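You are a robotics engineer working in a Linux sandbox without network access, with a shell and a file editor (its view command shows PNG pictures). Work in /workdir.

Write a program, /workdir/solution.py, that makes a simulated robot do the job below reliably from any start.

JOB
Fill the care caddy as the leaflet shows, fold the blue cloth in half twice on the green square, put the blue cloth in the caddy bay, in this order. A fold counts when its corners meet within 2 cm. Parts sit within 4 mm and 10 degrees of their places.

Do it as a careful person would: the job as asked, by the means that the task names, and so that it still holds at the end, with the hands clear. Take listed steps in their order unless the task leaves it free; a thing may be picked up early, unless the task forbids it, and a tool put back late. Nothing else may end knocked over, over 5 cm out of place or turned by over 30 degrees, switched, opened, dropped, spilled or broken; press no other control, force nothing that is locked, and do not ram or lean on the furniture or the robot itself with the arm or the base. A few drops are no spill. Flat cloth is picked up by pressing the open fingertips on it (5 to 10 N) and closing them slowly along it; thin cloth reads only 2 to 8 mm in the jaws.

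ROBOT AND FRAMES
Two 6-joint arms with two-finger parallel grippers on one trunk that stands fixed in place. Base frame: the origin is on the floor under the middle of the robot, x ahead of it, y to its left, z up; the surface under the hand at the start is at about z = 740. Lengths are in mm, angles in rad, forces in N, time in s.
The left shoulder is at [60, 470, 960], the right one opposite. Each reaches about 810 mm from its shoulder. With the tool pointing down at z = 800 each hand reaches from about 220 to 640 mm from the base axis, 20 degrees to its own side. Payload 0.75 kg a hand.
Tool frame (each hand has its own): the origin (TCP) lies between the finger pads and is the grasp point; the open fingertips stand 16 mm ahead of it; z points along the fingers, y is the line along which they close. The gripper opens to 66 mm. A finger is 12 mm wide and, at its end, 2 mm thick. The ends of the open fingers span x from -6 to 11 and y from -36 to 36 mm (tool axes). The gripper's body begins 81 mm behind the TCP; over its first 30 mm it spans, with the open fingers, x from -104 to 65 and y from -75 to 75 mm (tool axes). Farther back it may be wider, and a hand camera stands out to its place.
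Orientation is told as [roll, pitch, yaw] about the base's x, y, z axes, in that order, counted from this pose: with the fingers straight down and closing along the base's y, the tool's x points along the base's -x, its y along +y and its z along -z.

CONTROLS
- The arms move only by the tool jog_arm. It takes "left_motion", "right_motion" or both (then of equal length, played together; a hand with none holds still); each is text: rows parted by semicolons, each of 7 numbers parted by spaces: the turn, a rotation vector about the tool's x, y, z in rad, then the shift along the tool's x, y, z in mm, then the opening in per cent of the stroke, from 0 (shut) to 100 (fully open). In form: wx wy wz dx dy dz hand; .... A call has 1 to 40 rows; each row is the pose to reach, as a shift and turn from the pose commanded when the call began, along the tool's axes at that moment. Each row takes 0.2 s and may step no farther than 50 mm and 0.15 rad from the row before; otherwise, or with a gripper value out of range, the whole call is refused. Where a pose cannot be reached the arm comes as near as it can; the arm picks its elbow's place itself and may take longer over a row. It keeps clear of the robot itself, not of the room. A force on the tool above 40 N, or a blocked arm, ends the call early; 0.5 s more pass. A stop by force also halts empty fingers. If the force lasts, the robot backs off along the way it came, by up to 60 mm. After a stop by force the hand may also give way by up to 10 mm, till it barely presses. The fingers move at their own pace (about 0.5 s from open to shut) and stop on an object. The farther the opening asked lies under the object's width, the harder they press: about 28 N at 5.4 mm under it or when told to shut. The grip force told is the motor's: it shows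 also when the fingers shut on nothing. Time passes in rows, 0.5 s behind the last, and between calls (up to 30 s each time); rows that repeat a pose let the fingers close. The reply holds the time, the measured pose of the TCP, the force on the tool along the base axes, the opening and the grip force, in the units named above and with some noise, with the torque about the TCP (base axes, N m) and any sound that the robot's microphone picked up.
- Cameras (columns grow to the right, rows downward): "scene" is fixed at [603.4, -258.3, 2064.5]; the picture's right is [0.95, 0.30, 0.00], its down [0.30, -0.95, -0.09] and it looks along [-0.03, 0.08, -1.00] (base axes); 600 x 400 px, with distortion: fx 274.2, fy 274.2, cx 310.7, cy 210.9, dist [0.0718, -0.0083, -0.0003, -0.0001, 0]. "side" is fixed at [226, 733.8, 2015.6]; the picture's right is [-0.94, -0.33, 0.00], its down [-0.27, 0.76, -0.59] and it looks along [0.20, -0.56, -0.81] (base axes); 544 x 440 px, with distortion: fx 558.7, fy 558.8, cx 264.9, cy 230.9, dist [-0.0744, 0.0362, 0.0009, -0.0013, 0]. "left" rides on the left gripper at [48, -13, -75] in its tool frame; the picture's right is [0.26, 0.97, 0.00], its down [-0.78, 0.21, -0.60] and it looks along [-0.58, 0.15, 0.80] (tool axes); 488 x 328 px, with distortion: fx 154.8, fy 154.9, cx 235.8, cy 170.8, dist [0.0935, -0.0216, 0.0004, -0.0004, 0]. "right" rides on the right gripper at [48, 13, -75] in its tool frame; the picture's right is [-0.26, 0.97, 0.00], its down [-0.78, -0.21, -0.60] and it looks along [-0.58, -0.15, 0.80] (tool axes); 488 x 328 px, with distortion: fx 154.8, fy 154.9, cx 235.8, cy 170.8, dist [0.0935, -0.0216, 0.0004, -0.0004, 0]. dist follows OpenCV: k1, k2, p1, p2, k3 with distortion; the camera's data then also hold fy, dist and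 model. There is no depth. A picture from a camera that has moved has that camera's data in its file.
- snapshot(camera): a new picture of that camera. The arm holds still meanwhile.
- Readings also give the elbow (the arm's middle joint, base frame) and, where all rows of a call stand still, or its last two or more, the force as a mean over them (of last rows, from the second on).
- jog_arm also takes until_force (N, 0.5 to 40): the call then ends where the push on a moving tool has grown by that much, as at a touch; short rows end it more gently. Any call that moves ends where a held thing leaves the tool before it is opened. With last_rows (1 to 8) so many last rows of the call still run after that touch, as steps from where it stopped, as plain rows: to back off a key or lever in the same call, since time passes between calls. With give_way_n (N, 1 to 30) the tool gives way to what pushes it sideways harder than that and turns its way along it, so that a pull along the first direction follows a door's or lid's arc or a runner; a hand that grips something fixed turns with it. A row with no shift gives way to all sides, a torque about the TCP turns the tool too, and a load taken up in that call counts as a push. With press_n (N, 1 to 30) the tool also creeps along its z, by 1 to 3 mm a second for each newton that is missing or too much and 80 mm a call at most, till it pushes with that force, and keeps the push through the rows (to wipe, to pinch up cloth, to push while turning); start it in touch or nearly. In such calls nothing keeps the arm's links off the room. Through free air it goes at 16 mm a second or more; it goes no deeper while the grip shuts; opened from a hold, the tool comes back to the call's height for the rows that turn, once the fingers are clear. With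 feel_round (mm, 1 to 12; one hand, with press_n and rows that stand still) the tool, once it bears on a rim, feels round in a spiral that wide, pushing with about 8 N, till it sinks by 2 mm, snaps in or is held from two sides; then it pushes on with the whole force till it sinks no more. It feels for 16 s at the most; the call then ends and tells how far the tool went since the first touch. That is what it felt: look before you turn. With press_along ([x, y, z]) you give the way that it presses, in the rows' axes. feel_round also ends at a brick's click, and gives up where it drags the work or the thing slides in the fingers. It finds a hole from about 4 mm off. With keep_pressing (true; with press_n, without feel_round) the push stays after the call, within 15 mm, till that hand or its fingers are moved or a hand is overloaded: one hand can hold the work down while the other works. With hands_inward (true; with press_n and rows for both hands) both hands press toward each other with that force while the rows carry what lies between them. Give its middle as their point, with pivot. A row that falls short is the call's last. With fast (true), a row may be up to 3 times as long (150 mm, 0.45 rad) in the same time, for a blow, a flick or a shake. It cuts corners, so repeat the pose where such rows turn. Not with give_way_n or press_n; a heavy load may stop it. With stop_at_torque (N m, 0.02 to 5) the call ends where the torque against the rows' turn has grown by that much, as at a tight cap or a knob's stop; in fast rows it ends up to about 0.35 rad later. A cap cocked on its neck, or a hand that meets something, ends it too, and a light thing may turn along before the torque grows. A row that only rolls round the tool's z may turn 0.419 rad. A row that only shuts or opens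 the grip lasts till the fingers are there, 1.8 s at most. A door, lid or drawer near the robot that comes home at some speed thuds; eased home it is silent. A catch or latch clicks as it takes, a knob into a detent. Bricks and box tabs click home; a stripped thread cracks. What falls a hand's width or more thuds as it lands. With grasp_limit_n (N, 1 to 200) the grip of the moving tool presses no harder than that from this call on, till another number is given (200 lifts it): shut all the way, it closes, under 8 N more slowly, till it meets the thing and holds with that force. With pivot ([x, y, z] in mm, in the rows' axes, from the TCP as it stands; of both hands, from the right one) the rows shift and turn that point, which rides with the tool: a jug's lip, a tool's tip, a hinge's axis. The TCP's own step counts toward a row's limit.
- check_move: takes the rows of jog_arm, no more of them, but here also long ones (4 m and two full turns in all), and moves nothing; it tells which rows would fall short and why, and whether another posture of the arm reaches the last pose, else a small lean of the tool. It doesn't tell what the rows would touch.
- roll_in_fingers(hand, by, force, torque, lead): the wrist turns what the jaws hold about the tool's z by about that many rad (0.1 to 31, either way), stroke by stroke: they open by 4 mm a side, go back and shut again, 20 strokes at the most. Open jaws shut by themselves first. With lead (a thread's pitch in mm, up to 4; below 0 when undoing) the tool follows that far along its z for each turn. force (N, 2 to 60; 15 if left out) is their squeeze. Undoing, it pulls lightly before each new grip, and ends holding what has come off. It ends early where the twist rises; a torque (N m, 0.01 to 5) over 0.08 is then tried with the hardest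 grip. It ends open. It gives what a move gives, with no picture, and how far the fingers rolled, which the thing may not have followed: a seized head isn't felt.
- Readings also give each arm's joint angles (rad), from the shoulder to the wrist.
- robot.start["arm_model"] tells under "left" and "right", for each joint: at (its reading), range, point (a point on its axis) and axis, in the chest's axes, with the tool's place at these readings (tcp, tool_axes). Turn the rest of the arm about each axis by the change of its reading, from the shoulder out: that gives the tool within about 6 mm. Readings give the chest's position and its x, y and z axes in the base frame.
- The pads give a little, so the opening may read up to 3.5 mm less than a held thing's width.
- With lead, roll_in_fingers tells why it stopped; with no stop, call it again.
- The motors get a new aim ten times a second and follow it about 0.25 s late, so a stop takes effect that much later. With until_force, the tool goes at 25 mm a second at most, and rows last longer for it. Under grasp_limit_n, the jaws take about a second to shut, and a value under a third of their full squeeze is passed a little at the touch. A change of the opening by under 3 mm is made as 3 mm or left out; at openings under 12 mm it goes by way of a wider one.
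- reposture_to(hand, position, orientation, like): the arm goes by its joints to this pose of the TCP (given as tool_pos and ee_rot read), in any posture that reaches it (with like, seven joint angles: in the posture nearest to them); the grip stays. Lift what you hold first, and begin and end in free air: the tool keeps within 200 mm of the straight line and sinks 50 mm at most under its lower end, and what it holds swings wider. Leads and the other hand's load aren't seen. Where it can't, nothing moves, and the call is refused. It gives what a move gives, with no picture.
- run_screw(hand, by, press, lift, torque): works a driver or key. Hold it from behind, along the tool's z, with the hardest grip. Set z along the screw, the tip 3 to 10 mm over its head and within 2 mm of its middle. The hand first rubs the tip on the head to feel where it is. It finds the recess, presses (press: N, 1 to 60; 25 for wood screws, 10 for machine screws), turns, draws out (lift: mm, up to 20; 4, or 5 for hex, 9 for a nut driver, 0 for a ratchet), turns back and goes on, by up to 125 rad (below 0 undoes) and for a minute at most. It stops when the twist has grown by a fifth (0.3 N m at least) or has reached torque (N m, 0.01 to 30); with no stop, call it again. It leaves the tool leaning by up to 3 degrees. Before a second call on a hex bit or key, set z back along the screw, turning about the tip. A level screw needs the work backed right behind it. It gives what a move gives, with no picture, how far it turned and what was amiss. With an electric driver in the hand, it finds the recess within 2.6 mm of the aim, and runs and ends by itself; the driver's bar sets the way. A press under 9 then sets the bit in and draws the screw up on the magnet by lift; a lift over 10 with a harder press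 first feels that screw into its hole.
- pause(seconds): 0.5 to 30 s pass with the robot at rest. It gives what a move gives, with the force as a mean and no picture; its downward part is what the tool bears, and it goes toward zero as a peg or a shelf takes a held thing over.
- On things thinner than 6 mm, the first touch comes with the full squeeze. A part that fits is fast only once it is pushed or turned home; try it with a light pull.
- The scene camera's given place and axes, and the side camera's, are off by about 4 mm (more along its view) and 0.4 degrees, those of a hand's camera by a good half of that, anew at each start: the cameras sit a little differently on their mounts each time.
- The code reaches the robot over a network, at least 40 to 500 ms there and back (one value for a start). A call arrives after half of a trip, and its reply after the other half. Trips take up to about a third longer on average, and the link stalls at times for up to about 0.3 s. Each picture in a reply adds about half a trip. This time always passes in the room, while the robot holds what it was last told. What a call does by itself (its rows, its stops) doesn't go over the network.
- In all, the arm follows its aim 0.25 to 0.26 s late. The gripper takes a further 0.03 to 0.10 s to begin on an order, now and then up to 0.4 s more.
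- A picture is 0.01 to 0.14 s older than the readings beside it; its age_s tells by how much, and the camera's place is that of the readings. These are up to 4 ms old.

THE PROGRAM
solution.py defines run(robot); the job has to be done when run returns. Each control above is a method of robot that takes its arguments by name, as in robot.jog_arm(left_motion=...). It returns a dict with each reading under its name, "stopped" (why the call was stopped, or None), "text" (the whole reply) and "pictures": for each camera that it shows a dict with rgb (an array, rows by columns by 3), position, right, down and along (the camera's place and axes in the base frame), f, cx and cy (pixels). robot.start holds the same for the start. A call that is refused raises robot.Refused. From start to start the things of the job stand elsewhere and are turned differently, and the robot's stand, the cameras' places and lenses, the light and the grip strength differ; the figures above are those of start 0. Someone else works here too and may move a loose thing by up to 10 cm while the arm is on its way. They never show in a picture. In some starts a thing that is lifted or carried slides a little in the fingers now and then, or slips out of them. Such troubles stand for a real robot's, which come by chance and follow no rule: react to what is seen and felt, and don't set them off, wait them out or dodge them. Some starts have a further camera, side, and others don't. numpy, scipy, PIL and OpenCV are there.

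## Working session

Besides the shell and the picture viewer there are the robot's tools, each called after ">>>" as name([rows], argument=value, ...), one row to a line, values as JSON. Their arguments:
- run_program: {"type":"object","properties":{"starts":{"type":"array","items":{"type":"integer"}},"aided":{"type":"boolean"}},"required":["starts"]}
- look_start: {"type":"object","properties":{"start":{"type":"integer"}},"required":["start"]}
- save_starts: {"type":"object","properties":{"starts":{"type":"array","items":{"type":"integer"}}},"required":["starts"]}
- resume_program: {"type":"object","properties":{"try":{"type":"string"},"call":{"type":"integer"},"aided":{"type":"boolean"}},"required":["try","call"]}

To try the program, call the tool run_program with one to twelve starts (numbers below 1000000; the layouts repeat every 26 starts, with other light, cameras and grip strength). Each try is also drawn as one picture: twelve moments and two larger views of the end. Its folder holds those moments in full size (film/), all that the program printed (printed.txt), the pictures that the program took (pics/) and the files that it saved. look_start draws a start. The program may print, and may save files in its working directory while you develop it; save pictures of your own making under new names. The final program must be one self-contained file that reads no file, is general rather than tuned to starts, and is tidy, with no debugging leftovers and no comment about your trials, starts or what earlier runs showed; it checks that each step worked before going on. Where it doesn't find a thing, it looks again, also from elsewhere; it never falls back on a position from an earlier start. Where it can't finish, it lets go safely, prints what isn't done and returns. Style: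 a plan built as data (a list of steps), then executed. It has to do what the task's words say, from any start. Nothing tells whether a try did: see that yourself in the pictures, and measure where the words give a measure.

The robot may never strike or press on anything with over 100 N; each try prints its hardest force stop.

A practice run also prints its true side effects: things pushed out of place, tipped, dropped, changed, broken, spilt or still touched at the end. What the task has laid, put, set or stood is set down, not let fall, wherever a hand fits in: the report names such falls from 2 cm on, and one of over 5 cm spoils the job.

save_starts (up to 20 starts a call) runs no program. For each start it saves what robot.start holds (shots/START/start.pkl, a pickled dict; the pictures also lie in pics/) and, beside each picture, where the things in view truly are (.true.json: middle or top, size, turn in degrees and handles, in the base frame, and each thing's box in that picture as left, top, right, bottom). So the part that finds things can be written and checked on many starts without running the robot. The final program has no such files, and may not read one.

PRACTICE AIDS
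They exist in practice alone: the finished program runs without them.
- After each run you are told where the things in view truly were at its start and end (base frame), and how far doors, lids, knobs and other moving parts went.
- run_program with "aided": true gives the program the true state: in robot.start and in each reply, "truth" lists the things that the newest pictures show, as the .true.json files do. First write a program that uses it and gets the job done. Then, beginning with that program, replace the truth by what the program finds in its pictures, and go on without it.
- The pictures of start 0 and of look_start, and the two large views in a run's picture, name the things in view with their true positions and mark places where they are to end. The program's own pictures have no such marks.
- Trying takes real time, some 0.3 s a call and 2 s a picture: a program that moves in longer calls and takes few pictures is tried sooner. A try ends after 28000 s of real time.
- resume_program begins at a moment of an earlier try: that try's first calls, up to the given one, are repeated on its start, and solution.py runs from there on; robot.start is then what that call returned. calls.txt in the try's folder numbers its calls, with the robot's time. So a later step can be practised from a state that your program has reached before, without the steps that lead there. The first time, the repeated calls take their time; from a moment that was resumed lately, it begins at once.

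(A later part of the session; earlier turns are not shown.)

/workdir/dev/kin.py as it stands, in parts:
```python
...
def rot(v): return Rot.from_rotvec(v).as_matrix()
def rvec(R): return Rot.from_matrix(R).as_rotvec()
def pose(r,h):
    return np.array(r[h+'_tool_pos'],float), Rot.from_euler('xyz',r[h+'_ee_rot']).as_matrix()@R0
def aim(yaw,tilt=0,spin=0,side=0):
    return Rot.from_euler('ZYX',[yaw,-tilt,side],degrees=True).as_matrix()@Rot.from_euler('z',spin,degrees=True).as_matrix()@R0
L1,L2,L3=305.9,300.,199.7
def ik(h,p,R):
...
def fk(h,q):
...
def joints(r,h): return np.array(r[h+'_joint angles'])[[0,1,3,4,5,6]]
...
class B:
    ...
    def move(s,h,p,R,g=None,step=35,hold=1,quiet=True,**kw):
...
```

```bash
cd /workdir; cat > t3.py <<'E'
import sys; sys.path.insert(0,'dev')
from kin import *; from t_cam import *
from scipy.optimize import least_squares
np.set_printoptions(linewidth=200,suppress=True,precision=2)
out=[o for o in pickle.load(open('cal.pkl','rb')) if o['fit'][5]<.25 and o['fit'][4].sum()>150]
for s in(0,1,2,6):
  for h in('left','right'):
    O=[o for o in out if o['s']==s and o['h']==h]
    D=[]
    for o in O:
        p,R=pose(o['rd'],h); q=ik(h,p,R); cam=o['cam']; pos,Rc=o['fit'][:2]
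        dR=Rc@cam.R.T; pt=pos+dR@(p-cam.pos); J=fk(h,q)[2]
        e=np.r_[pt-p,rvec(dR)]; dq=np.linalg.solve(J,e); qc=ik(h,*o['cmd'])
        D.append((q,e,J,dq,qc-q,R,p))
        if s==0 and len(D)<16: print(h,q,'e',e[:3],np.degrees(e[3:]),'dq',np.degrees(dq),'lag',np.degrees(qc-q))
    W=np.array([1,1,1,150,150,150])
    def rep(name,A):
        A=np.vstack([a*W[:,None] for a in A]); y=np.concatenate([d[1]*W for d in D])
        x=np.linalg.lstsq(A,y,rcond=None)[0]; r=(y-A@x).reshape(-1,6)
        print(s,h,len(D),name,'rms',r.std(0)[:3],np.degrees(r.std(0)[3:]/150),'x',np.degrees(x))
    print(s,h,'raw rms',np.sqrt(np.mean([d[1]**2 for d in D],0))*[1,1,1,57.3,57.3,57.3])
    rep('off',[d[2] for d in D])
    rep('off+base+mount',[np.c_[d[2],np.r_[np.eye(3),np.zeros((3,3))]/57.3*3283,np.r_[d[5],np.zeros((3,3))]*57.3,np.r_[np.zeros((3,2)),d[5][:,:2]]] for d in D])
E
python3 t3.py
```

```text
left [ 0.48  0.85  0.85 -0.23  1.53 -1.09] e [-3.94 -2.94  0.73] [ 1.8  -1.63  2.07] dq [ 1.19 -0.77  1.63 -2.04 -0.65  3.78] lag [ 0.05  0.02  1.13 -0.72 -0.48  0.28]
left [0.25 0.66 1.21 0.15 1.42 0.84] e [ 0.46 -1.96 -1.61] [2.7  0.   1.51] dq [ 1.1   0.54 -0.87 -2.25  0.48  3.41] lag [-0.08 -1.57  0.57 -0.45 -0.22  0.73]
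left [0.69 0.   2.19 0.08 0.61 0.46] e [-2.1  -6.66 -0.37] [ 0.84 -0.37  1.13] dq [ 2.01  0.53 -0.69 -3.32  0.15  5.41] lag [-0.14 -0.93  0.39 -0.38  0.22 -0.29]
left [0.41 0.71 1.01 0.17 1.45 0.08] e [-1.45 -5.05 -1.48] [ 2.64 -0.15  1.99] dq [ 1.44  0.68 -1.21 -2.42  0.79  3.97] lag [-0.03  0.71 -1.13 -0.53  0.58 -0.34]
left [ 0.36  0.38  1.63  0.08  1.16 -0.24] e [-1.65 -3.33 -0.57] [ 1.91 -0.37  1.49] dq [ 1.34  0.07 -0.1  -2.04  0.08  3.71] lag [-0.36 -0.91 -0.31 -0.43  0.23 -0.14]
left [ 0.35  0.16  2.01  0.38  0.65 -0.31] e [-3.   -5.99 -1.12] [0.84 0.48 0.73] dq [ 1.54  0.13 -0.25 -2.38 -0.03  3.94] lag [-0.15 -0.63  0.08 -0.29 -0.11 -0.19]
left [ 0.58  0.53  1.44 -0.23  1.25 -0.19] e [-0.77 -4.5   0.16] [ 1.55 -1.67  1.58] dq [ 1.36  0.32 -0.27 -2.12  0.23  3.8 ] lag [ 0.    0.66  0.21 -0.34 -0.13  0.01]
left [ 0.5   0.22  1.85  0.02  1.   -0.46] e [-2.39 -3.9  -0.21] [ 1.49 -0.63  1.38] dq [ 1.55  0.06 -0.06 -2.15  0.12  3.98] lag [ 0.09 -1.31  0.98 -0.   -0.26 -0.14]
left [0.36 0.71 1.08 0.13 1.43 0.92] e [-0.57 -3.46 -1.46] [ 2.97 -0.59  1.78] dq [ 1.43  0.38 -0.64 -2.78  0.25  3.87] lag [-0.1   0.22  0.86 -0.29 -0.68 -0.25]
left [ 0.65  0.46  1.87 -0.6   0.48  1.65] e [ 1.52 -7.68  0.94] [ 0.13 -1.04  0.78] dq [ 1.21  0.67 -1.05 -2.69  0.79  3.96] lag [-0.19  0.88 -0.07  0.03 -0.18 -0.28]
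left [ 0.19  0.3   2.01  0.44  0.54 -1.99] e [-5.15 -5.13 -3.23] [0.27 0.78 0.58] dq [ 1.1   0.02  0.54 -1.13 -0.34  2.53] lag [-0.05 -0.86 -0.63 -1.47 -0.07  1.21]
left [ 0.66  0.93  0.83 -0.24  1.48  1.67] e [ 1.28 -3.52  0.33] [ 2.06 -1.85  2.08] dq [ 1.07  1.43 -2.41 -2.43  1.61  3.33] lag [-0.09 -0.2   0.64  0.16 -0.37  0.24]
left [0.36 0.22 1.88 0.23 0.89 1.06] e [ 0.93 -2.32 -0.06] [1.58 0.65 1.03] dq [ 1.    0.68 -1.31 -2.27  1.19  3.52] lag [ 0.27 -0.89  0.23 -0.41 -0.15  0.25]
left [ 0.38 -0.15  2.37  0.19  0.56 -0.87] e [-4.02 -4.87 -0.79] [0.55 0.1  0.91] dq [ 1.95 -0.2   0.27 -2.72 -0.26  4.81] lag [-0.15 -0.55  0.35 -0.57 -0.16  0.42]
left [ 0.51  0.56  1.27 -0.15  1.4   0.52] e [ 0.67 -5.6   0.53] [ 2.63 -1.35  1.85] dq [ 1.62  1.01 -1.53 -2.63  1.24  4.03] lag [-0.13  0.38 -0.51 -0.11  0.51  0.32]
0 left raw rms [2.32 5.09 1.27 1.83 0.98 1.49]
0 left 28 off rms [1.94 1.59 0.87] [0.32 0.24 0.11] x [ 1.33  0.35 -0.52 -2.22  0.45  3.76]
0 left 28 off+base+mount rms [0.44 0.62 0.51] [0.22 0.17 0.12] x [ 0.68  0.58 -0.95 -2.14  0.81  3.1  -2.49 -2.36 -2.36 -0.52 -2.79 -2.2  -0.19 -0.26]
right [ 1.07  0.91  0.77 -0.03  0.9  -1.04] e [-1.39 -3.4   2.42] [ 2.26  1.8  -1.87] dq [-0.47 -2.35  4.4   1.83 -3.13  1.55] lag [-0.15  0.22 -0.54  0.13 -0.01  0.05]
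right [1.03 0.71 1.13 0.06 0.73 0.89] e [-1.92 -0.21 -0.1 ] [ 1.98  0.54 -2.65] dq [ 0.23 -1.1   2.59 -0.22 -3.05  3.27] lag [-0.06  0.12 -0.21  0.22 -0.22 -0.26]
right [ 1.09  0.78  1.   -0.15  0.86  1.76] e [-2.32  0.26 -0.42] [ 1.72  0.56 -2.44] dq [ 0.25 -0.83  1.95 -0.51 -2.    3.57] lag [-0.08  0.27 -0.81  0.05  0.41 -0.  ]
right [ 0.95  0.92  0.71  0.03  1.01 -0.73] e [-0.5  -2.49  1.14] [ 2.38  1.35 -1.96] dq [-0.54 -2.28  4.57  1.85 -3.49  1.35] lag [ 0.02  0.49 -1.06 -0.35  0.38  0.55]
right [ 1.03  0.96  0.66 -0.09  0.98 -1.62] e [-0.89 -2.56  0.47] [ 2.39  1.56 -1.92] dq [-0.47 -2.43  4.92  1.53 -3.61  1.98] lag [ 0.01  0.04 -0.06 -0.05 -0.42 -0.37]
right [ 0.96  0.92  0.74  0.18  0.93 -1.26] e [-0.14 -3.03  1.09] [ 2.2   1.63 -2.09] dq [-0.54 -2.16  4.49  2.19 -3.38  0.89] lag [ 0.05  0.08 -0.12  0.35 -0.14 -0.33]
0 right raw rms [1.42 2.37 1.21 2.17 1.34 2.18]
0 right 6 off rms [0.24 2.35 0.73] [0.26 0.51 0.31] x [-0.26 -1.38  2.76  1.13 -2.31  2.04]
0 right 6 off+base+mount rms [0.34 0.42 0.87] [0.1  0.15 0.18] x [  0.01   0.17  -1.77   0.73   0.58   2.53  -0.69  -4.24 -12.28   1.33  -0.2   -4.73  -0.08  -0.62]
1 left raw rms [3.72 3.32 4.04 4.53 1.88 3.09]
1 left 28 off rms [2.24 2.28 1.2 ] [0.34 0.3  0.15] x [ 1.89  0.07 -0.64 -5.38  1.15  1.34]
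1 left 28 off+base+mount rms [0.49 0.76 0.64] [0.22 0.21 0.09] x [ 1.41  0.31 -0.49 -5.09  1.09  0.75  2.61 -5.02 -3.59  3.95  0.88 -6.65 -0.45 -0.17]
1 right raw rms [4.61 5.42 0.65 0.76 3.54 3.85]
1 right 2 off rms [0.59 1.78 0.15] [0.21 0.11 0.14] x [ 1.16 -1.03  2.55 -2.3  -2.94 -2.62]
1 right 2 off+base+mount rms [0. 0. 0.] [0. 0. 0.] x [  22.39  118.48 -145.85   -3.21    4.81   14.94  -99.35 -255.64  273.93   38.01 -200.74 -129.13    6.57   22.95]
2 left raw rms [2.67 2.65 2.26 0.52 1.06 0.96]
2 left 27 off rms [1.32 2.05 0.91] [0.41 0.31 0.18] x [ 0.01 -0.14  0.68 -0.51 -1.6   1.03]
2 left 27 off+base+mount rms [0.68 1.09 0.66] [0.34 0.25 0.12] x [-0.16 -0.12  0.51 -0.09 -1.35  0.68 -2.04 -1.39 -0.73 -2.14  2.28 -0.05 -0.42 -0.23]
2 right raw rms [ 3.63 10.37 11.95  5.33  4.59  4.03]
2 right 8 off rms [1.5  1.73 1.93] [0.27 0.21 0.22] x [-2.34 -3.18  3.98  6.94 -2.49 -0.01]
2 right 8 off+base+mount rms [1.36 0.33 1.42] [0.22 0.26 0.23] x [ -2.03   0.08   0.49   6.82  -2.28   0.34  -4.56 -12.28  15.86   0.39   0.28   3.52   0.06  -0.1 ]
6 left raw rms [3.79 7.22 2.86 0.54 2.51 1.2 ]
6 left 29 off rms [1.33 2.24 1.23] [0.3  0.27 0.15] x [ 1.17 -1.02  1.48 -1.27 -2.47  0.49]
6 left 29 off+base+mount rms [0.41 0.57 0.54] [0.17 0.11 0.08] x [ 0.27  0.31 -0.64 -1.   -1.88 -0.49 -9.31 -2.18 -1.71  1.58 -0.44 -2.45 -0.33 -0.22]
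6 right raw rms [ 5.35 15.69 10.24  3.03  3.69  1.11]
6 right 1 off rms [0. 0. 0.] [0. 0. 0.] x [-1.97  1.33 -2.08  3.24  5.5  -3.91]
6 right 1 off+base+mount rms [0. 0. 0.] [0. 0. 0.] x [-1.15 -0.    1.05  0.05  1.85 -1.23  0.17 -0.26  0.16 -0.15 -0.24 -0.21 -0.75  2.65]
```

```bash
cd /workdir; cat > t4.py <<'E'
import sys; sys.path.insert(0,'dev')
from kin import *; from t_cam import *
from scipy.optimize import least_squares
np.set_printoptions(linewidth=200,suppress=True,precision=2)
out=[o for o in pickle.load(open('cal.pkl','rb')) if o['fit'][5]<.22 and o['fit'][4].sum()>150 and o['h']=='left']
def grav(q,h):
    p,R,J=fk(h,q); e1=1.3748-q[1]; e2=np.pi/2-q[1]-q[2]
    F=np.array([0,0,-1.,0,0,0]); Jc=J.copy(); Jc[:3]+=np.cross(J[3:].T,-100*R[:,2]).T
    t=Jc.T@F*0.9
    t[1]+=L1*np.cos(e1)*1.2+L2*np.cos(e2)*.4; t[2]+=L2*np.cos(e2)*.4
    return t/100
for s in(0,1,2,6):
    h='left'; O=[o for o in out if o['s']==s]
    for o in O:
        p,R=pose(o['rd'],h); o['q']=ik(h,p,R); o['lag']=ik(h,*o['cmd'])-o['q']; o['g']=grav(o['q'],h)
        o['mp']=R.T@(o['cam'].pos-p); o['mR']=R.T@o['cam'].R
    for name,use in(('off+mount',[0,2]),('+base',[0,1,2]),('+grav',[0,2,3]),('+base+grav',[0,1,2,3]),('+lag',[0,1,2,4]),('+gear',[0,1,2,5]),('all',[0,1,2,3,4])):
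        def f(x):
            X=np.zeros((6,6)); X[use]=x.reshape(-1,6); r=[]
            for o in O:
                p,R,_=fk(h,o['q']+np.radians(X[0]+X[3]*o['g']+X[5]*o['q'])+X[4]*o['lag'])
                Rb=rot(np.radians(X[1,3:])); p=Rb@(p-[60,470,960])+[60,470,960]+X[1,:3]; R=Rb@R
                cp=p+R@(o['mp']+X[2,:3]); cR=R@rot(np.radians(X[2,3:]))@o['mR']
                # compare at the caddy
                T=o['C']+[0,80,0]
                r+=[cR.T@(T-cp)-o['fit'][1].T@(T-o['fit'][0]),np.degrees(rvec(cR@o['fit'][1].T))*2]
            return np.r_[np.concatenate(r),(X/np.array([[4]*6,[4,4,4,.3,.3,.3],[2,2,2,.3,.3,.3],[.3]*6,[.5]*6,[1]*6]))[use].ravel()*.4]
        r=least_squares(f,np.zeros(6*len(use)),loss='soft_l1',f_scale=.5); e=r.fun[:6*len(O)].reshape(-1,6)
        print(s,name,'rms',e.std(0)*[1,1,1,.5,.5,.5],'|',*r.x.reshape(-1,6))
E
python3 t4.py
```

```text
0 off+mount rms [0.61 0.41 0.59 0.21 0.2  0.11] | [ 1.04  0.48 -0.59 -2.12  0.63  3.39] [-0.04 -3.03 -0.44 -0.17 -0.26  0.03]
0 +base rms [0.37 0.29 0.51 0.25 0.16 0.11] | [ 0.72  0.1  -0.72 -2.13  0.67  3.15] [-2.17 -2.14 -0.2   0.17  0.36 -0.  ] [-0.38 -2.76 -0.14 -0.13 -0.22  0.03]
0 +grav rms [0.57 0.35 0.58 0.22 0.18 0.1 ] | [ 1.04  0.34 -0.61 -2.13  0.62  3.4 ] [-0.22 -3.02 -0.22 -0.14 -0.22  0.03] [ 0.    0.01  0.02  0.28 -0.15  0.  ]
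0 +base+grav rms [0.37 0.29 0.51 0.24 0.16 0.11] | [ 0.72  0.02 -0.67 -2.13  0.7   3.15] [-2.14 -2.14 -0.63  0.2   0.41 -0.  ] [-0.37 -2.76 -0.45 -0.14 -0.22  0.03] [-0.    0.   -0.02 -0.11 -0.05  0.  ]
0 +lag rms [0.36 0.28 0.5  0.25 0.17 0.11] | [ 0.73  0.03 -0.71 -2.16  0.69  3.17] [-2.08 -2.16 -0.44  0.17  0.4  -0.  ] [-0.4  -2.78 -0.18 -0.14 -0.22  0.03] [-0.04  0.02  0.02 -0.    0.02  0.02]
0 +gear rms [0.32 0.3  0.42 0.22 0.16 0.11] | [ 0.57  0.01 -1.16 -2.12  0.61  3.14] [-1.8  -2.43 -0.45  0.08  0.17 -0.  ] [-0.52 -2.74  0.67 -0.15 -0.23  0.03] [ 0.32  0.36  0.29 -0.01  0.2  -0.02]
0 all rms [0.35 0.27 0.49 0.24 0.16 0.11] | [ 0.72  0.01 -0.56 -2.17  0.73  3.16] [-2.16 -2.17 -0.79  0.17  0.45 -0.  ] [-0.39 -2.78 -0.45 -0.14 -0.22  0.02] [-0.   -0.   -0.05 -0.09 -0.06  0.  ] [-0.04  0.03  0.03 -0.01  0.04  0.02]
1 off+mount rms [0.99 1.23 0.79 0.25 0.24 0.09] | [ 1.68  0.74 -0.97 -4.99  1.02  0.96] [ 2.63 -0.06 -3.12 -0.35  0.05 -0.  ]
1 +base rms [0.22 0.28 0.69 0.21 0.16 0.07] | [ 1.43  0.36 -0.23 -4.87  0.86  0.68] [ 2.69 -4.69 -0.89  0.35 -0.28 -0.01] [ 3.83  0.62 -4.18 -0.21 -0.1  -0.02]
1 +grav rms [0.49 0.47 0.71 0.22 0.31 0.08] | [ 1.64  1.67 -0.97 -4.95  1.06  0.89] [ 3.33 -0.23 -4.33 -0.43 -0.07  0.  ] [-0.   -0.09 -0.08 -0.67 -0.03  0.  ]
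1 +base+grav rms [0.21 0.24 0.69 0.2  0.16 0.07] | [ 1.42  0.18 -0.04 -4.87  0.93  0.67] [ 2.68 -4.73 -1.82  0.42 -0.16 -0.01] [ 3.83  0.61 -4.77 -0.21 -0.1  -0.03] [-0.    0.   -0.06 -0.27 -0.1   0.  ]
1 +lag rms [0.2  0.26 0.68 0.21 0.17 0.07] | [ 1.43  0.44 -0.26 -4.83  0.87  0.67] [ 2.57 -4.63 -0.91  0.32 -0.33 -0.01] [ 3.79  0.6  -4.18 -0.22 -0.1  -0.02] [ 0.03 -0.02 -0.    0.11  0.02  0.03]
1 +gear rms [0.13 0.26 0.61 0.19 0.15 0.07] | [ 1.32  0.21 -1.04 -4.86  0.71  0.63] [ 2.49 -4.91 -0.65  0.34 -0.29 -0.01] [ 3.78  0.63 -3.27 -0.23 -0.09 -0.02] [0.16 0.42 0.4  0.   0.29 0.02]
1 all rms [0.2  0.23 0.68 0.21 0.16 0.07] | [ 1.42  0.25 -0.12 -4.85  0.94  0.66] [ 2.57 -4.69 -1.74  0.39 -0.19 -0.01] [ 3.79  0.6  -4.72 -0.22 -0.1  -0.02] [-0.    0.   -0.05 -0.25 -0.1  -0.  ] [ 0.02 -0.01  0.    0.08  0.04  0.03]
2 off+mount rms [0.24 0.4  0.67 0.36 0.26 0.1 ] | [-0.04 -0.5   0.9   0.07 -1.46  0.73] [-1.71  1.14  2.28 -0.47 -0.22 -0.01]
2 +base rms [0.25 0.21 0.55 0.33 0.24 0.09] | [-0.04  0.29  0.62  0.11 -1.51  0.75] [-1.91 -0.42  0.87  0.11 -0.61  0.  ] [-2.17  1.92  1.85 -0.29 -0.11 -0.02]
2 +grav rms [0.21 0.28 0.58 0.35 0.24 0.1 ] | [-0.03 -0.73  1.28  0.05 -1.51  0.74] [-1.84  1.22  2.04 -0.45 -0.17 -0.01] [-0.    0.03 -0.09 -0.15 -0.1   0.  ]
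2 +base+grav rms [0.23 0.21 0.51 0.31 0.23 0.09] | [-0.04 -0.25  1.1   0.12 -1.38  0.74] [-1.42 -0.76 -0.92  0.27 -0.37  0.  ] [-2.07  1.99  0.72 -0.28 -0.13 -0.02] [-0.    0.02 -0.13 -0.34 -0.17  0.  ]
2 +lag rms [0.25 0.26 0.49 0.33 0.24 0.09] | [-0.06  0.3   0.58  0.1  -1.49  0.74] [-2.17 -0.59  0.94  0.08 -0.57  0.  ] [-2.18  1.96  1.83 -0.29 -0.12 -0.02] [-0.   -0.01  0.04  0.05  0.1  -0.  ]
2 +gear rms [0.18 0.21 0.46 0.31 0.24 0.09] | [-0.07 -0.03 -0.22  0.11 -1.61  0.73] [-2.18 -0.53 -0.13  0.23 -0.44  0.  ] [-2.11  2.01  1.38 -0.27 -0.14 -0.02] [ 0.02  0.42  0.39  0.2   0.31 -0.03]
2 all rms [0.22 0.26 0.46 0.31 0.23 0.09] | [-0.06 -0.21  1.    0.09 -1.36  0.73] [-1.7  -0.94 -0.93  0.24 -0.34  0.  ] [-2.06  2.02  0.58 -0.29 -0.14 -0.02] [-0.    0.02 -0.12 -0.4  -0.21 -0.  ] [-0.01 -0.    0.03 -0.    0.1  -0.01]
6 off+mount rms [1.06 1.44 0.81 0.19 0.19 0.12] | [ 0.92 -0.37  0.64 -0.95 -2.19  0.09] [ 3.35 -1.21 -1.72 -0.37 -0.37  0.01]
6 +base rms [0.2  0.22 0.5  0.19 0.12 0.06] | [ 0.41  0.11 -0.57 -1.1  -1.98 -0.29] [-8.94 -0.9  -0.11  0.07  0.2  -0.  ] [ 1.64 -0.82 -0.88 -0.3  -0.19  0.01]
6 +grav rms [0.76 0.68 0.71 0.25 0.15 0.09] | [ 0.94 -1.32  0.9  -1.05 -2.11  0.13] [ 3.   -1.32 -0.21 -0.3  -0.35  0.01] [ 0.    0.08  0.01  0.63 -0.47  0.  ]
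6 +base+grav rms [0.18 0.21 0.5  0.18 0.11 0.06] | [ 0.41  0.25 -0.46 -1.1  -1.91 -0.3 ] [-8.86 -1.04 -0.81  0.04  0.15 -0.  ] [ 1.73 -0.78 -1.7  -0.29 -0.2   0.01] [-0.   -0.   -0.05 -0.05 -0.22  0.  ]
6 +lag rms [0.19 0.21 0.5  0.19 0.12 0.06] | [ 0.43  0.07 -0.56 -1.12 -1.97 -0.29] [-8.88 -0.85 -0.22  0.08  0.23 -0.  ] [ 1.62 -0.81 -0.91 -0.29 -0.19  0.01] [0.02 0.01 0.03 0.01 0.05 0.08]
6 +gear rms [0.15 0.19 0.39 0.16 0.12 0.07] | [ 0.23 -0.07 -0.9  -1.09 -2.05 -0.31] [-8.14 -1.61 -2.01 -0.06 -0.02 -0.  ] [ 1.62 -0.67 -1.23 -0.27 -0.22  0.01] [ 0.3   0.39  0.29 -0.01  0.29 -0.  ]
6 all rms [0.17 0.21 0.5  0.18 0.12 0.06] | [ 0.41  0.22 -0.49 -1.11 -1.9  -0.31] [-8.77 -1.06 -0.94  0.04  0.17 -0.  ] [ 1.73 -0.77 -1.74 -0.29 -0.2   0.01] [-0.   -0.01 -0.03 -0.04 -0.23 -0.  ] [0.01 0.01 0.02 0.01 0.04 0.07]
```

```bash
cd /workdir; cat > t5.py <<'E'
import sys; sys.path.insert(0,'dev')
from kin import *; import pickle
np.set_printoptions(linewidth=200,suppress=True,precision=2)
for s in(0,1,2,6):
  log,st=pickle.load(open(f'runs/004_start{s}/log.pkl','rb'))
  for h in('left','right'):
    L=[];T=[]
    for l in log:
        if l[0]=='move' and l[1]==h:
            q=ik(h,*pose(l[2],h)); qc=ik(h,*l[3])
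            if q is None or qc is None: continue
            J=fk(h,q)[2]; w=np.r_[np.array(l[2][h+'_contact_force'])/1000,l[2][h+'_torque']]
            L.append(np.degrees(qc-q)); T.append(J.T@w)
    L=np.array(L);T=np.array(T)
    k=[np.polyfit(L[:,i],T[:,i],1) for i in range(6)]
    print(s,h,'k Nm/deg',np.array([a[0] for a in k]),'b',np.array([a[1] for a in k]),'res',np.array([np.std(T[:,i]-np.polyval(k[i],L[:,i])) for i in range(6)]),'lag95',np.percentile(abs(L),95,axis=0))
E
python3 t5.py
cat > solution.py <<'E'
import sys,pickle; sys.path.insert(0,'/workdir/dev')
from kin import *
np.set_printoptions(linewidth=200,suppress=True,precision=2)
def run(robot):
    b=B(robot); h='left'
    b.move(h,[400,200,950],aim(-30,10)); q0=ik(h,*b.cmd[h])
    def show(t):
        q=ik(h,*pose(b.r,h)); J=fk(h,q)[2]; w=np.r_[np.array(b.r[h+'_contact_force'])/1000,b.r[h+'_torque']]
        print(t,np.degrees(q-q0),'lag',np.degrees(ik(h,*b.cmd[h])-q),'tau',J.T@w,b.r['clock'])
    show('arr'); b.r=robot.pause(seconds=3); show('pause')
    for a in [.4,.8,1.2,1.6,2,2.2,2.4,4,3.5,3,2.5,2,1.5,1,.5,0,-2]:
        b.move(h,*fk(h,q0+np.radians(a))[:2],hold=0); show(a)
    b.r=robot.pause(seconds=3); show('pause')
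    pickle.dump((b.log,robot.start),open('log.pkl','wb'))
E
```

```text
0 left k Nm/deg [-0.6  -0.49 -2.5   0.01  1.43 -0.03] b [-0.09  0.47  0.04  0.03 -0.11  0.01] res [0.46 1.28 3.07 0.18 2.1  0.06] lag95 [0.35 1.51 1.07 0.77 0.55 0.89]
0 right k Nm/deg [ 1.23  0.77 -2.78 -0.25  0.3   0.1 ] b [ 0.3   1.4   0.6   0.03  0.49 -0.02] res [0.58 0.71 3.93 0.11 3.41 0.07] lag95 [0.18 1.76 1.15 0.47 0.98 0.56]
1 left k Nm/deg [-0.02 -0.41 -3.64  0.03  0.96  0.01] b [-0.    0.33  0.12 -0.    0.04 -0.01] res [0.38 1.13 2.03 0.18 1.83 0.06] lag95 [0.73 1.3  1.19 0.79 0.64 1.11]
1 right k Nm/deg [-1.57 -0.04 -1.84 -0.12  1.27  0.04] b [0.13 0.66 1.52 0.03 1.2  0.  ] res [0.58 1.3  2.93 0.17 2.39 0.05] lag95 [0.19 1.66 1.73 0.38 1.06 0.38]
2 left k Nm/deg [-0.47 -0.63 -4.29 -0.07 -0.01 -0.03] b [-0.02  0.41  0.39 -0.04  0.08  0.01] res [0.47 1.19 2.49 0.2  1.99 0.07] lag95 [0.35 1.31 0.89 0.98 0.7  0.92]
2 right k Nm/deg [ 1.42 -0.07 -0.74 -0.06 -2.83  0.07] b [ 0.29  0.96  1.49  0.03 -0.09  0.01] res [0.76 0.76 3.33 0.13 2.33 0.05] lag95 [0.27 1.56 1.18 0.58 1.03 0.65]
6 left k Nm/deg [-0.24 -0.51 -5.07  0.09  1.19 -0.03] b [-0.08  0.64  0.44  0.03  0.33  0.02] res [0.55 1.29 2.41 0.19 2.22 0.06] lag95 [0.31 1.23 0.67 0.99 0.6  1.02]
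6 right k Nm/deg [-1.77 -0.71 -1.75 -0.31  1.25  0.03] b [-0.09  0.16  1.19  0.11  0.84  0.01] res [0.44 1.43 2.6  0.19 2.21 0.05] lag95 [0.16 1.88 1.57 0.62 1.01 0.46]
```

>>> run_program(starts=[1])

```text
start 1: the program ran to its end; ended at 26 s after 20 calls; force stops 0; side effects: none; picture: runs/005_start1/film.png
truly, at the start (base frame, mm): grease tub middle [318.0, 280.0, 764.0], turned 23.0 degrees; oil bottle middle [314.0, 113.0, 785.0], turned -151.0 degrees; red nozzle brush middle [277.0, -146.0, 793.0], turned -61.0 degrees; yellow nozzle brush middle [325.0, -76.0, 793.0], turned -124.0 degrees; purple nozzle brush middle [327.0, 33.0, 793.0], turned -76.0 degrees; grease tub lid middle [275.0, 195.0, 746.0], turned 81.0 degrees; oil bottle cap middle [294.0, -17.0, 749.0], turned 88.0 degrees; blue cloth middle [452.0, -188.0, 741.0], its own corners [[265.0, -106.0, 741.0], [363.0, -365.0, 741.0], [630.0, -271.0, 741.0], [529.0, -8.0, 743.0]], 100% lying open; green square top [527.0, -515.0, 740.0], turned 90.0 degrees; caddy bay top [462.0, 100.0, 744.0], turned 90.0 degrees; care caddy middle [462.0, 155.0, 750.0], turned -90.0 degrees
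truly, at the end (base frame, mm): grease tub middle [318.0, 280.0, 764.0], turned 23.0 degrees; oil bottle middle [314.0, 113.0, 785.0], turned -151.0 degrees; red nozzle brush middle [277.0, -146.0, 793.0], turned -61.0 degrees; yellow nozzle brush middle [325.0, -76.0, 793.0], turned -124.0 degrees; purple nozzle brush middle [327.0, 33.0, 793.0], turned -76.0 degrees; grease tub lid middle [275.0, 195.0, 746.0], turned 81.0 degrees; oil bottle cap middle [294.0, -17.0, 749.0], turned 88.0 degrees; blue cloth middle [452.0, -188.0, 741.0], its own corners [[265.0, -106.0, 741.0], [363.0, -365.0, 741.0], [630.0, -271.0, 741.0], [529.0, -8.0, 743.0]], 100% lying open; green square top [527.0, -515.0, 740.0], turned 90.0 degrees; caddy bay top [462.0, 100.0, 744.0], turned 90.0 degrees; care caddy middle [462.0, 155.0, 750.0], turned -90.0 degrees; caddy leaflet middle [817.0, 32.0, 873.0], turned -91.0 degrees
arr [ 0.36  1.03 -0.53 -0.16  0.02  0.36] lag [-0.36 -1.03  0.53  0.16 -0.02 -0.36] tau [ 0.29  0.01 -3.89  0.02 -2.52 -0.01] 1.9
pause [ 0.34  0.94 -0.42 -0.15 -0.    0.34] lag [-0.34 -0.94  0.42  0.15  0.   -0.34] tau [ 0.42  0.41 -2.63  0.11 -1.85  0.01] 5.6
0.4 [ 0.34  0.91 -0.18  0.21  0.66  0.23] lag [ 0.06 -0.51  0.58  0.19 -0.26  0.17] tau [-0.27  0.21 -1.74 -0.2  -1.47 -0.02] 6.5
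0.8 [0.99 0.88 0.37 0.5  0.67 0.98] lag [-0.19 -0.08  0.43  0.3   0.13 -0.18] tau [ 0.07 -1.05 -2.22 -0.08 -1.14 -0.03] 7.6
1.2 [1.17 0.89 0.76 1.19 1.08 1.13] lag [0.03 0.31 0.44 0.01 0.12 0.07] tau [-0.17 -1.09 -0.09 -0.18  0.23 -0.06] 8.8
1.6 [1.52 1.11 1.06 1.35 1.41 1.31] lag [0.08 0.49 0.54 0.25 0.19 0.29] tau [ 0.24 -1.56 -1.35 -0.03 -0.29 -0.07] 9.7
2 [1.79 1.63 1.37 1.92 2.04 1.87] lag [ 0.21  0.37  0.63  0.08 -0.04  0.13] tau [ 0.07 -1.47 -1.23 -0.08 -0.38 -0.07] 10.6
2.2 [1.92 1.88 1.58 2.03 2.14 2.07] lag [0.28 0.32 0.62 0.17 0.06 0.13] tau [ 0.19 -1.67 -1.38 -0.01 -0.38 -0.04] 11.6
2.4 [2.02 1.94 1.88 2.28 2.32 2.06] lag [0.38 0.46 0.52 0.12 0.08 0.34] tau [ 0.12 -1.43 -1.5  -0.07 -0.58 -0.06] 12.5
4 [3.75 3.34 4.05 3.78 3.44 3.59] lag [ 0.25  0.66 -0.05  0.22  0.56  0.41] tau [ 0.15 -1.63 -1.33 -0.06 -0.34 -0.1 ] 13.4
3.5 [3.69 3.36 4.12 3.47 3.43 3.43] lag [-0.19  0.14 -0.62  0.03  0.07  0.07] tau [0.21 0.56 1.65 0.17 1.   0.03] 14.3
3 [3.13 3.38 3.64 3.12 3.09 3.14] lag [-0.13 -0.38 -0.64 -0.12 -0.09 -0.14] tau [0.22 1.95 2.33 0.17 0.78 0.04] 15.3
2.5 [2.62 3.34 2.94 2.6  2.6  2.84] lag [-0.12 -0.84 -0.44 -0.1  -0.1  -0.34] tau [-0.09  1.89  0.37  0.09 -0.4   0.05] 16.2
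2 [2.07 2.81 2.65 2.15 1.99 2.08] lag [-0.07 -0.81 -0.65 -0.15  0.01 -0.08] tau [-0.23  2.28  1.41  0.02  0.14  0.06] 17.1
1.5 [1.55 2.3  2.27 1.71 1.51 1.85] lag [-0.05 -0.8  -0.77 -0.21 -0.01 -0.35] tau [-0.05  2.54  1.28  0.09 -0.06  0.08] 18.1
1 [1.12 1.82 1.41 1.16 0.91 1.24] lag [-0.12 -0.82 -0.41 -0.16  0.09 -0.24] tau [ 0.03  1.78  0.35  0.17 -0.45  0.1 ] 19.1
0.5 [0.62 1.5  0.89 0.54 0.63 0.9 ] lag [-0.12 -1.   -0.39 -0.04 -0.13 -0.4 ] tau [ 0.2   2.03  0.75  0.18 -0.2   0.03] 20.1
0 [-0.09  0.97  0.41  0.43  0.22 -0.17] lag [ 0.09 -0.97 -0.41 -0.43 -0.22  0.17] tau [0.2  2.74 1.63 0.26 0.11 0.09] 21.0
-2 [-1.92 -1.03 -1.57 -1.44 -1.77 -2.03] lag [-0.08 -0.97 -0.43 -0.56 -0.23  0.03] tau [-0.3   2.68  1.57  0.05  0.1   0.08] 22.1
pause [-1.92 -1.08 -1.8  -1.91 -1.73 -1.91] lag [-0.08 -0.92 -0.2  -0.09 -0.27 -0.09] tau [-0.1   2.13  0.98  0.08 -0.13  0.02] 25.8
```

```bash
cd /workdir; cat > t6.py <<'E'
import sys; sys.path.insert(0,'dev')
import kin; from kin import *; import pickle
from scipy.optimize import least_squares
np.set_printoptions(linewidth=200,suppress=True,precision=4)
D=[]
for s in(0,1,2,6):
  log,st=pickle.load(open(f'runs/004_start{s}/log.pkl','rb'))
  D+=[(l[1],joints(l[2],l[1]),*pose(l[2],l[1])) for l in log if l[0]=='move']
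def f(x):
    kin.L1,kin.L2,kin.L3=x[:3]; r=[]
    for h,q,p,R in D:
        a,b,_=fk(h,q+[0,x[3],x[4],0,x[5],0]); r.append(np.r_[a-p+[0,0,x[6]]+b[:,0]*x[7],rvec(b@R.T)*300])
    return np.concatenate(r)
r=least_squares(f,[305.9,300,199.7,0,0,0,0,0]); print(r.x,r.fun.reshape(-1,6).std(0))
M={'left':[],'right':[]}
for l in log:
    if l[0]=='snap':
        p,R=pose(l[2],l[1]); c=l[3]; M[l[1]].append(np.r_[R.T@(c['position']-p),R.T@c['right'],R.T@c['down'],R.T@c['along']])
for h in M: print(np.mean(M[h],0),np.std(M[h],0)[:4])
import glob,json
print({(round(pickle.load(open(f,'rb'))['pictures']['left']['f'],1),*pickle.load(open(f,'rb'))['pictures']['left']['dist'][:2],pickle.load(open(f,'rb'))['pictures']['left']['cx'],pickle.load(open(f,'rb'))['pictures']['left']['cy']) for f in glob.glob('shots/[0-5]/start.pkl')})
for s in range(26):
    d=pickle.load(open(f'shots/{s}/start.pkl','rb')); o=[]
    for h in('left','right'):
        p,R=pose(d,h); o+=list((R.T@(d['pictures'][h]['position']-p)).round(0))
    if s<5: print(o)
E
python3 t6.py
python3 - <<'E'
import pickle,cv2,numpy as np
ims=[]
for s in range(26):
    d=pickle.load(open(f'/workdir/shots/{s}/start.pkl','rb'))
    ims.append(cv2.resize(d['pictures']['right']['rgb'][:230,60:440,::-1],None,fx=.8,fy=.8,interpolation=cv2.INTER_AREA)); cv2.putText(ims[-1],str(s),(5,20),0,0.6,(0,255,255),2)
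ims+= [ims[0]*0]*4
cv2.imwrite('/workdir/v/a.png',np.vstack([np.hstack(ims[i:i+6]) for i in range(0,30,6)]))
E
```

```text
[305.8189 299.9465 199.7395  -0.0001  -0.      -0.0004  -0.0358  -0.0544] [0.2729 0.3    0.3608 0.3134 0.3355 0.3535]
[ 48.2301 -12.5374 -75.5733   0.2556   0.9668  -0.0001  -0.7752   0.2049  -0.5976  -0.5777   0.1528   0.8018] [0.317  0.5246 0.2046 0.0008]
[ 48.0912  12.9861 -75.8183  -0.2557   0.9668  -0.0001  -0.7752  -0.2051  -0.5974  -0.5776  -0.1527   0.8019] [0.4084 0.3809 0.3368 0.0007]
{(154.8, np.float64(0.0935), np.float64(-0.0216), 235.8, 170.8)}
[np.float64(47.0), np.float64(-12.0), np.float64(-75.0), np.float64(47.0), np.float64(14.0), np.float64(-75.0)]
[np.float64(48.0), np.float64(-12.0), np.float64(-75.0), np.float64(48.0), np.float64(12.0), np.float64(-75.0)]
[np.float64(49.0), np.float64(-13.0), np.float64(-75.0), np.float64(49.0), np.float64(12.0), np.float64(-76.0)]
[np.float64(49.0), np.float64(-13.0), np.float64(-75.0), np.float64(48.0), np.float64(12.0), np.float64(-76.0)]
[np.float64(47.0), np.float64(-12.0), np.float64(-75.0), np.float64(48.0), np.float64(13.0), np.float64(-76.0)]
```

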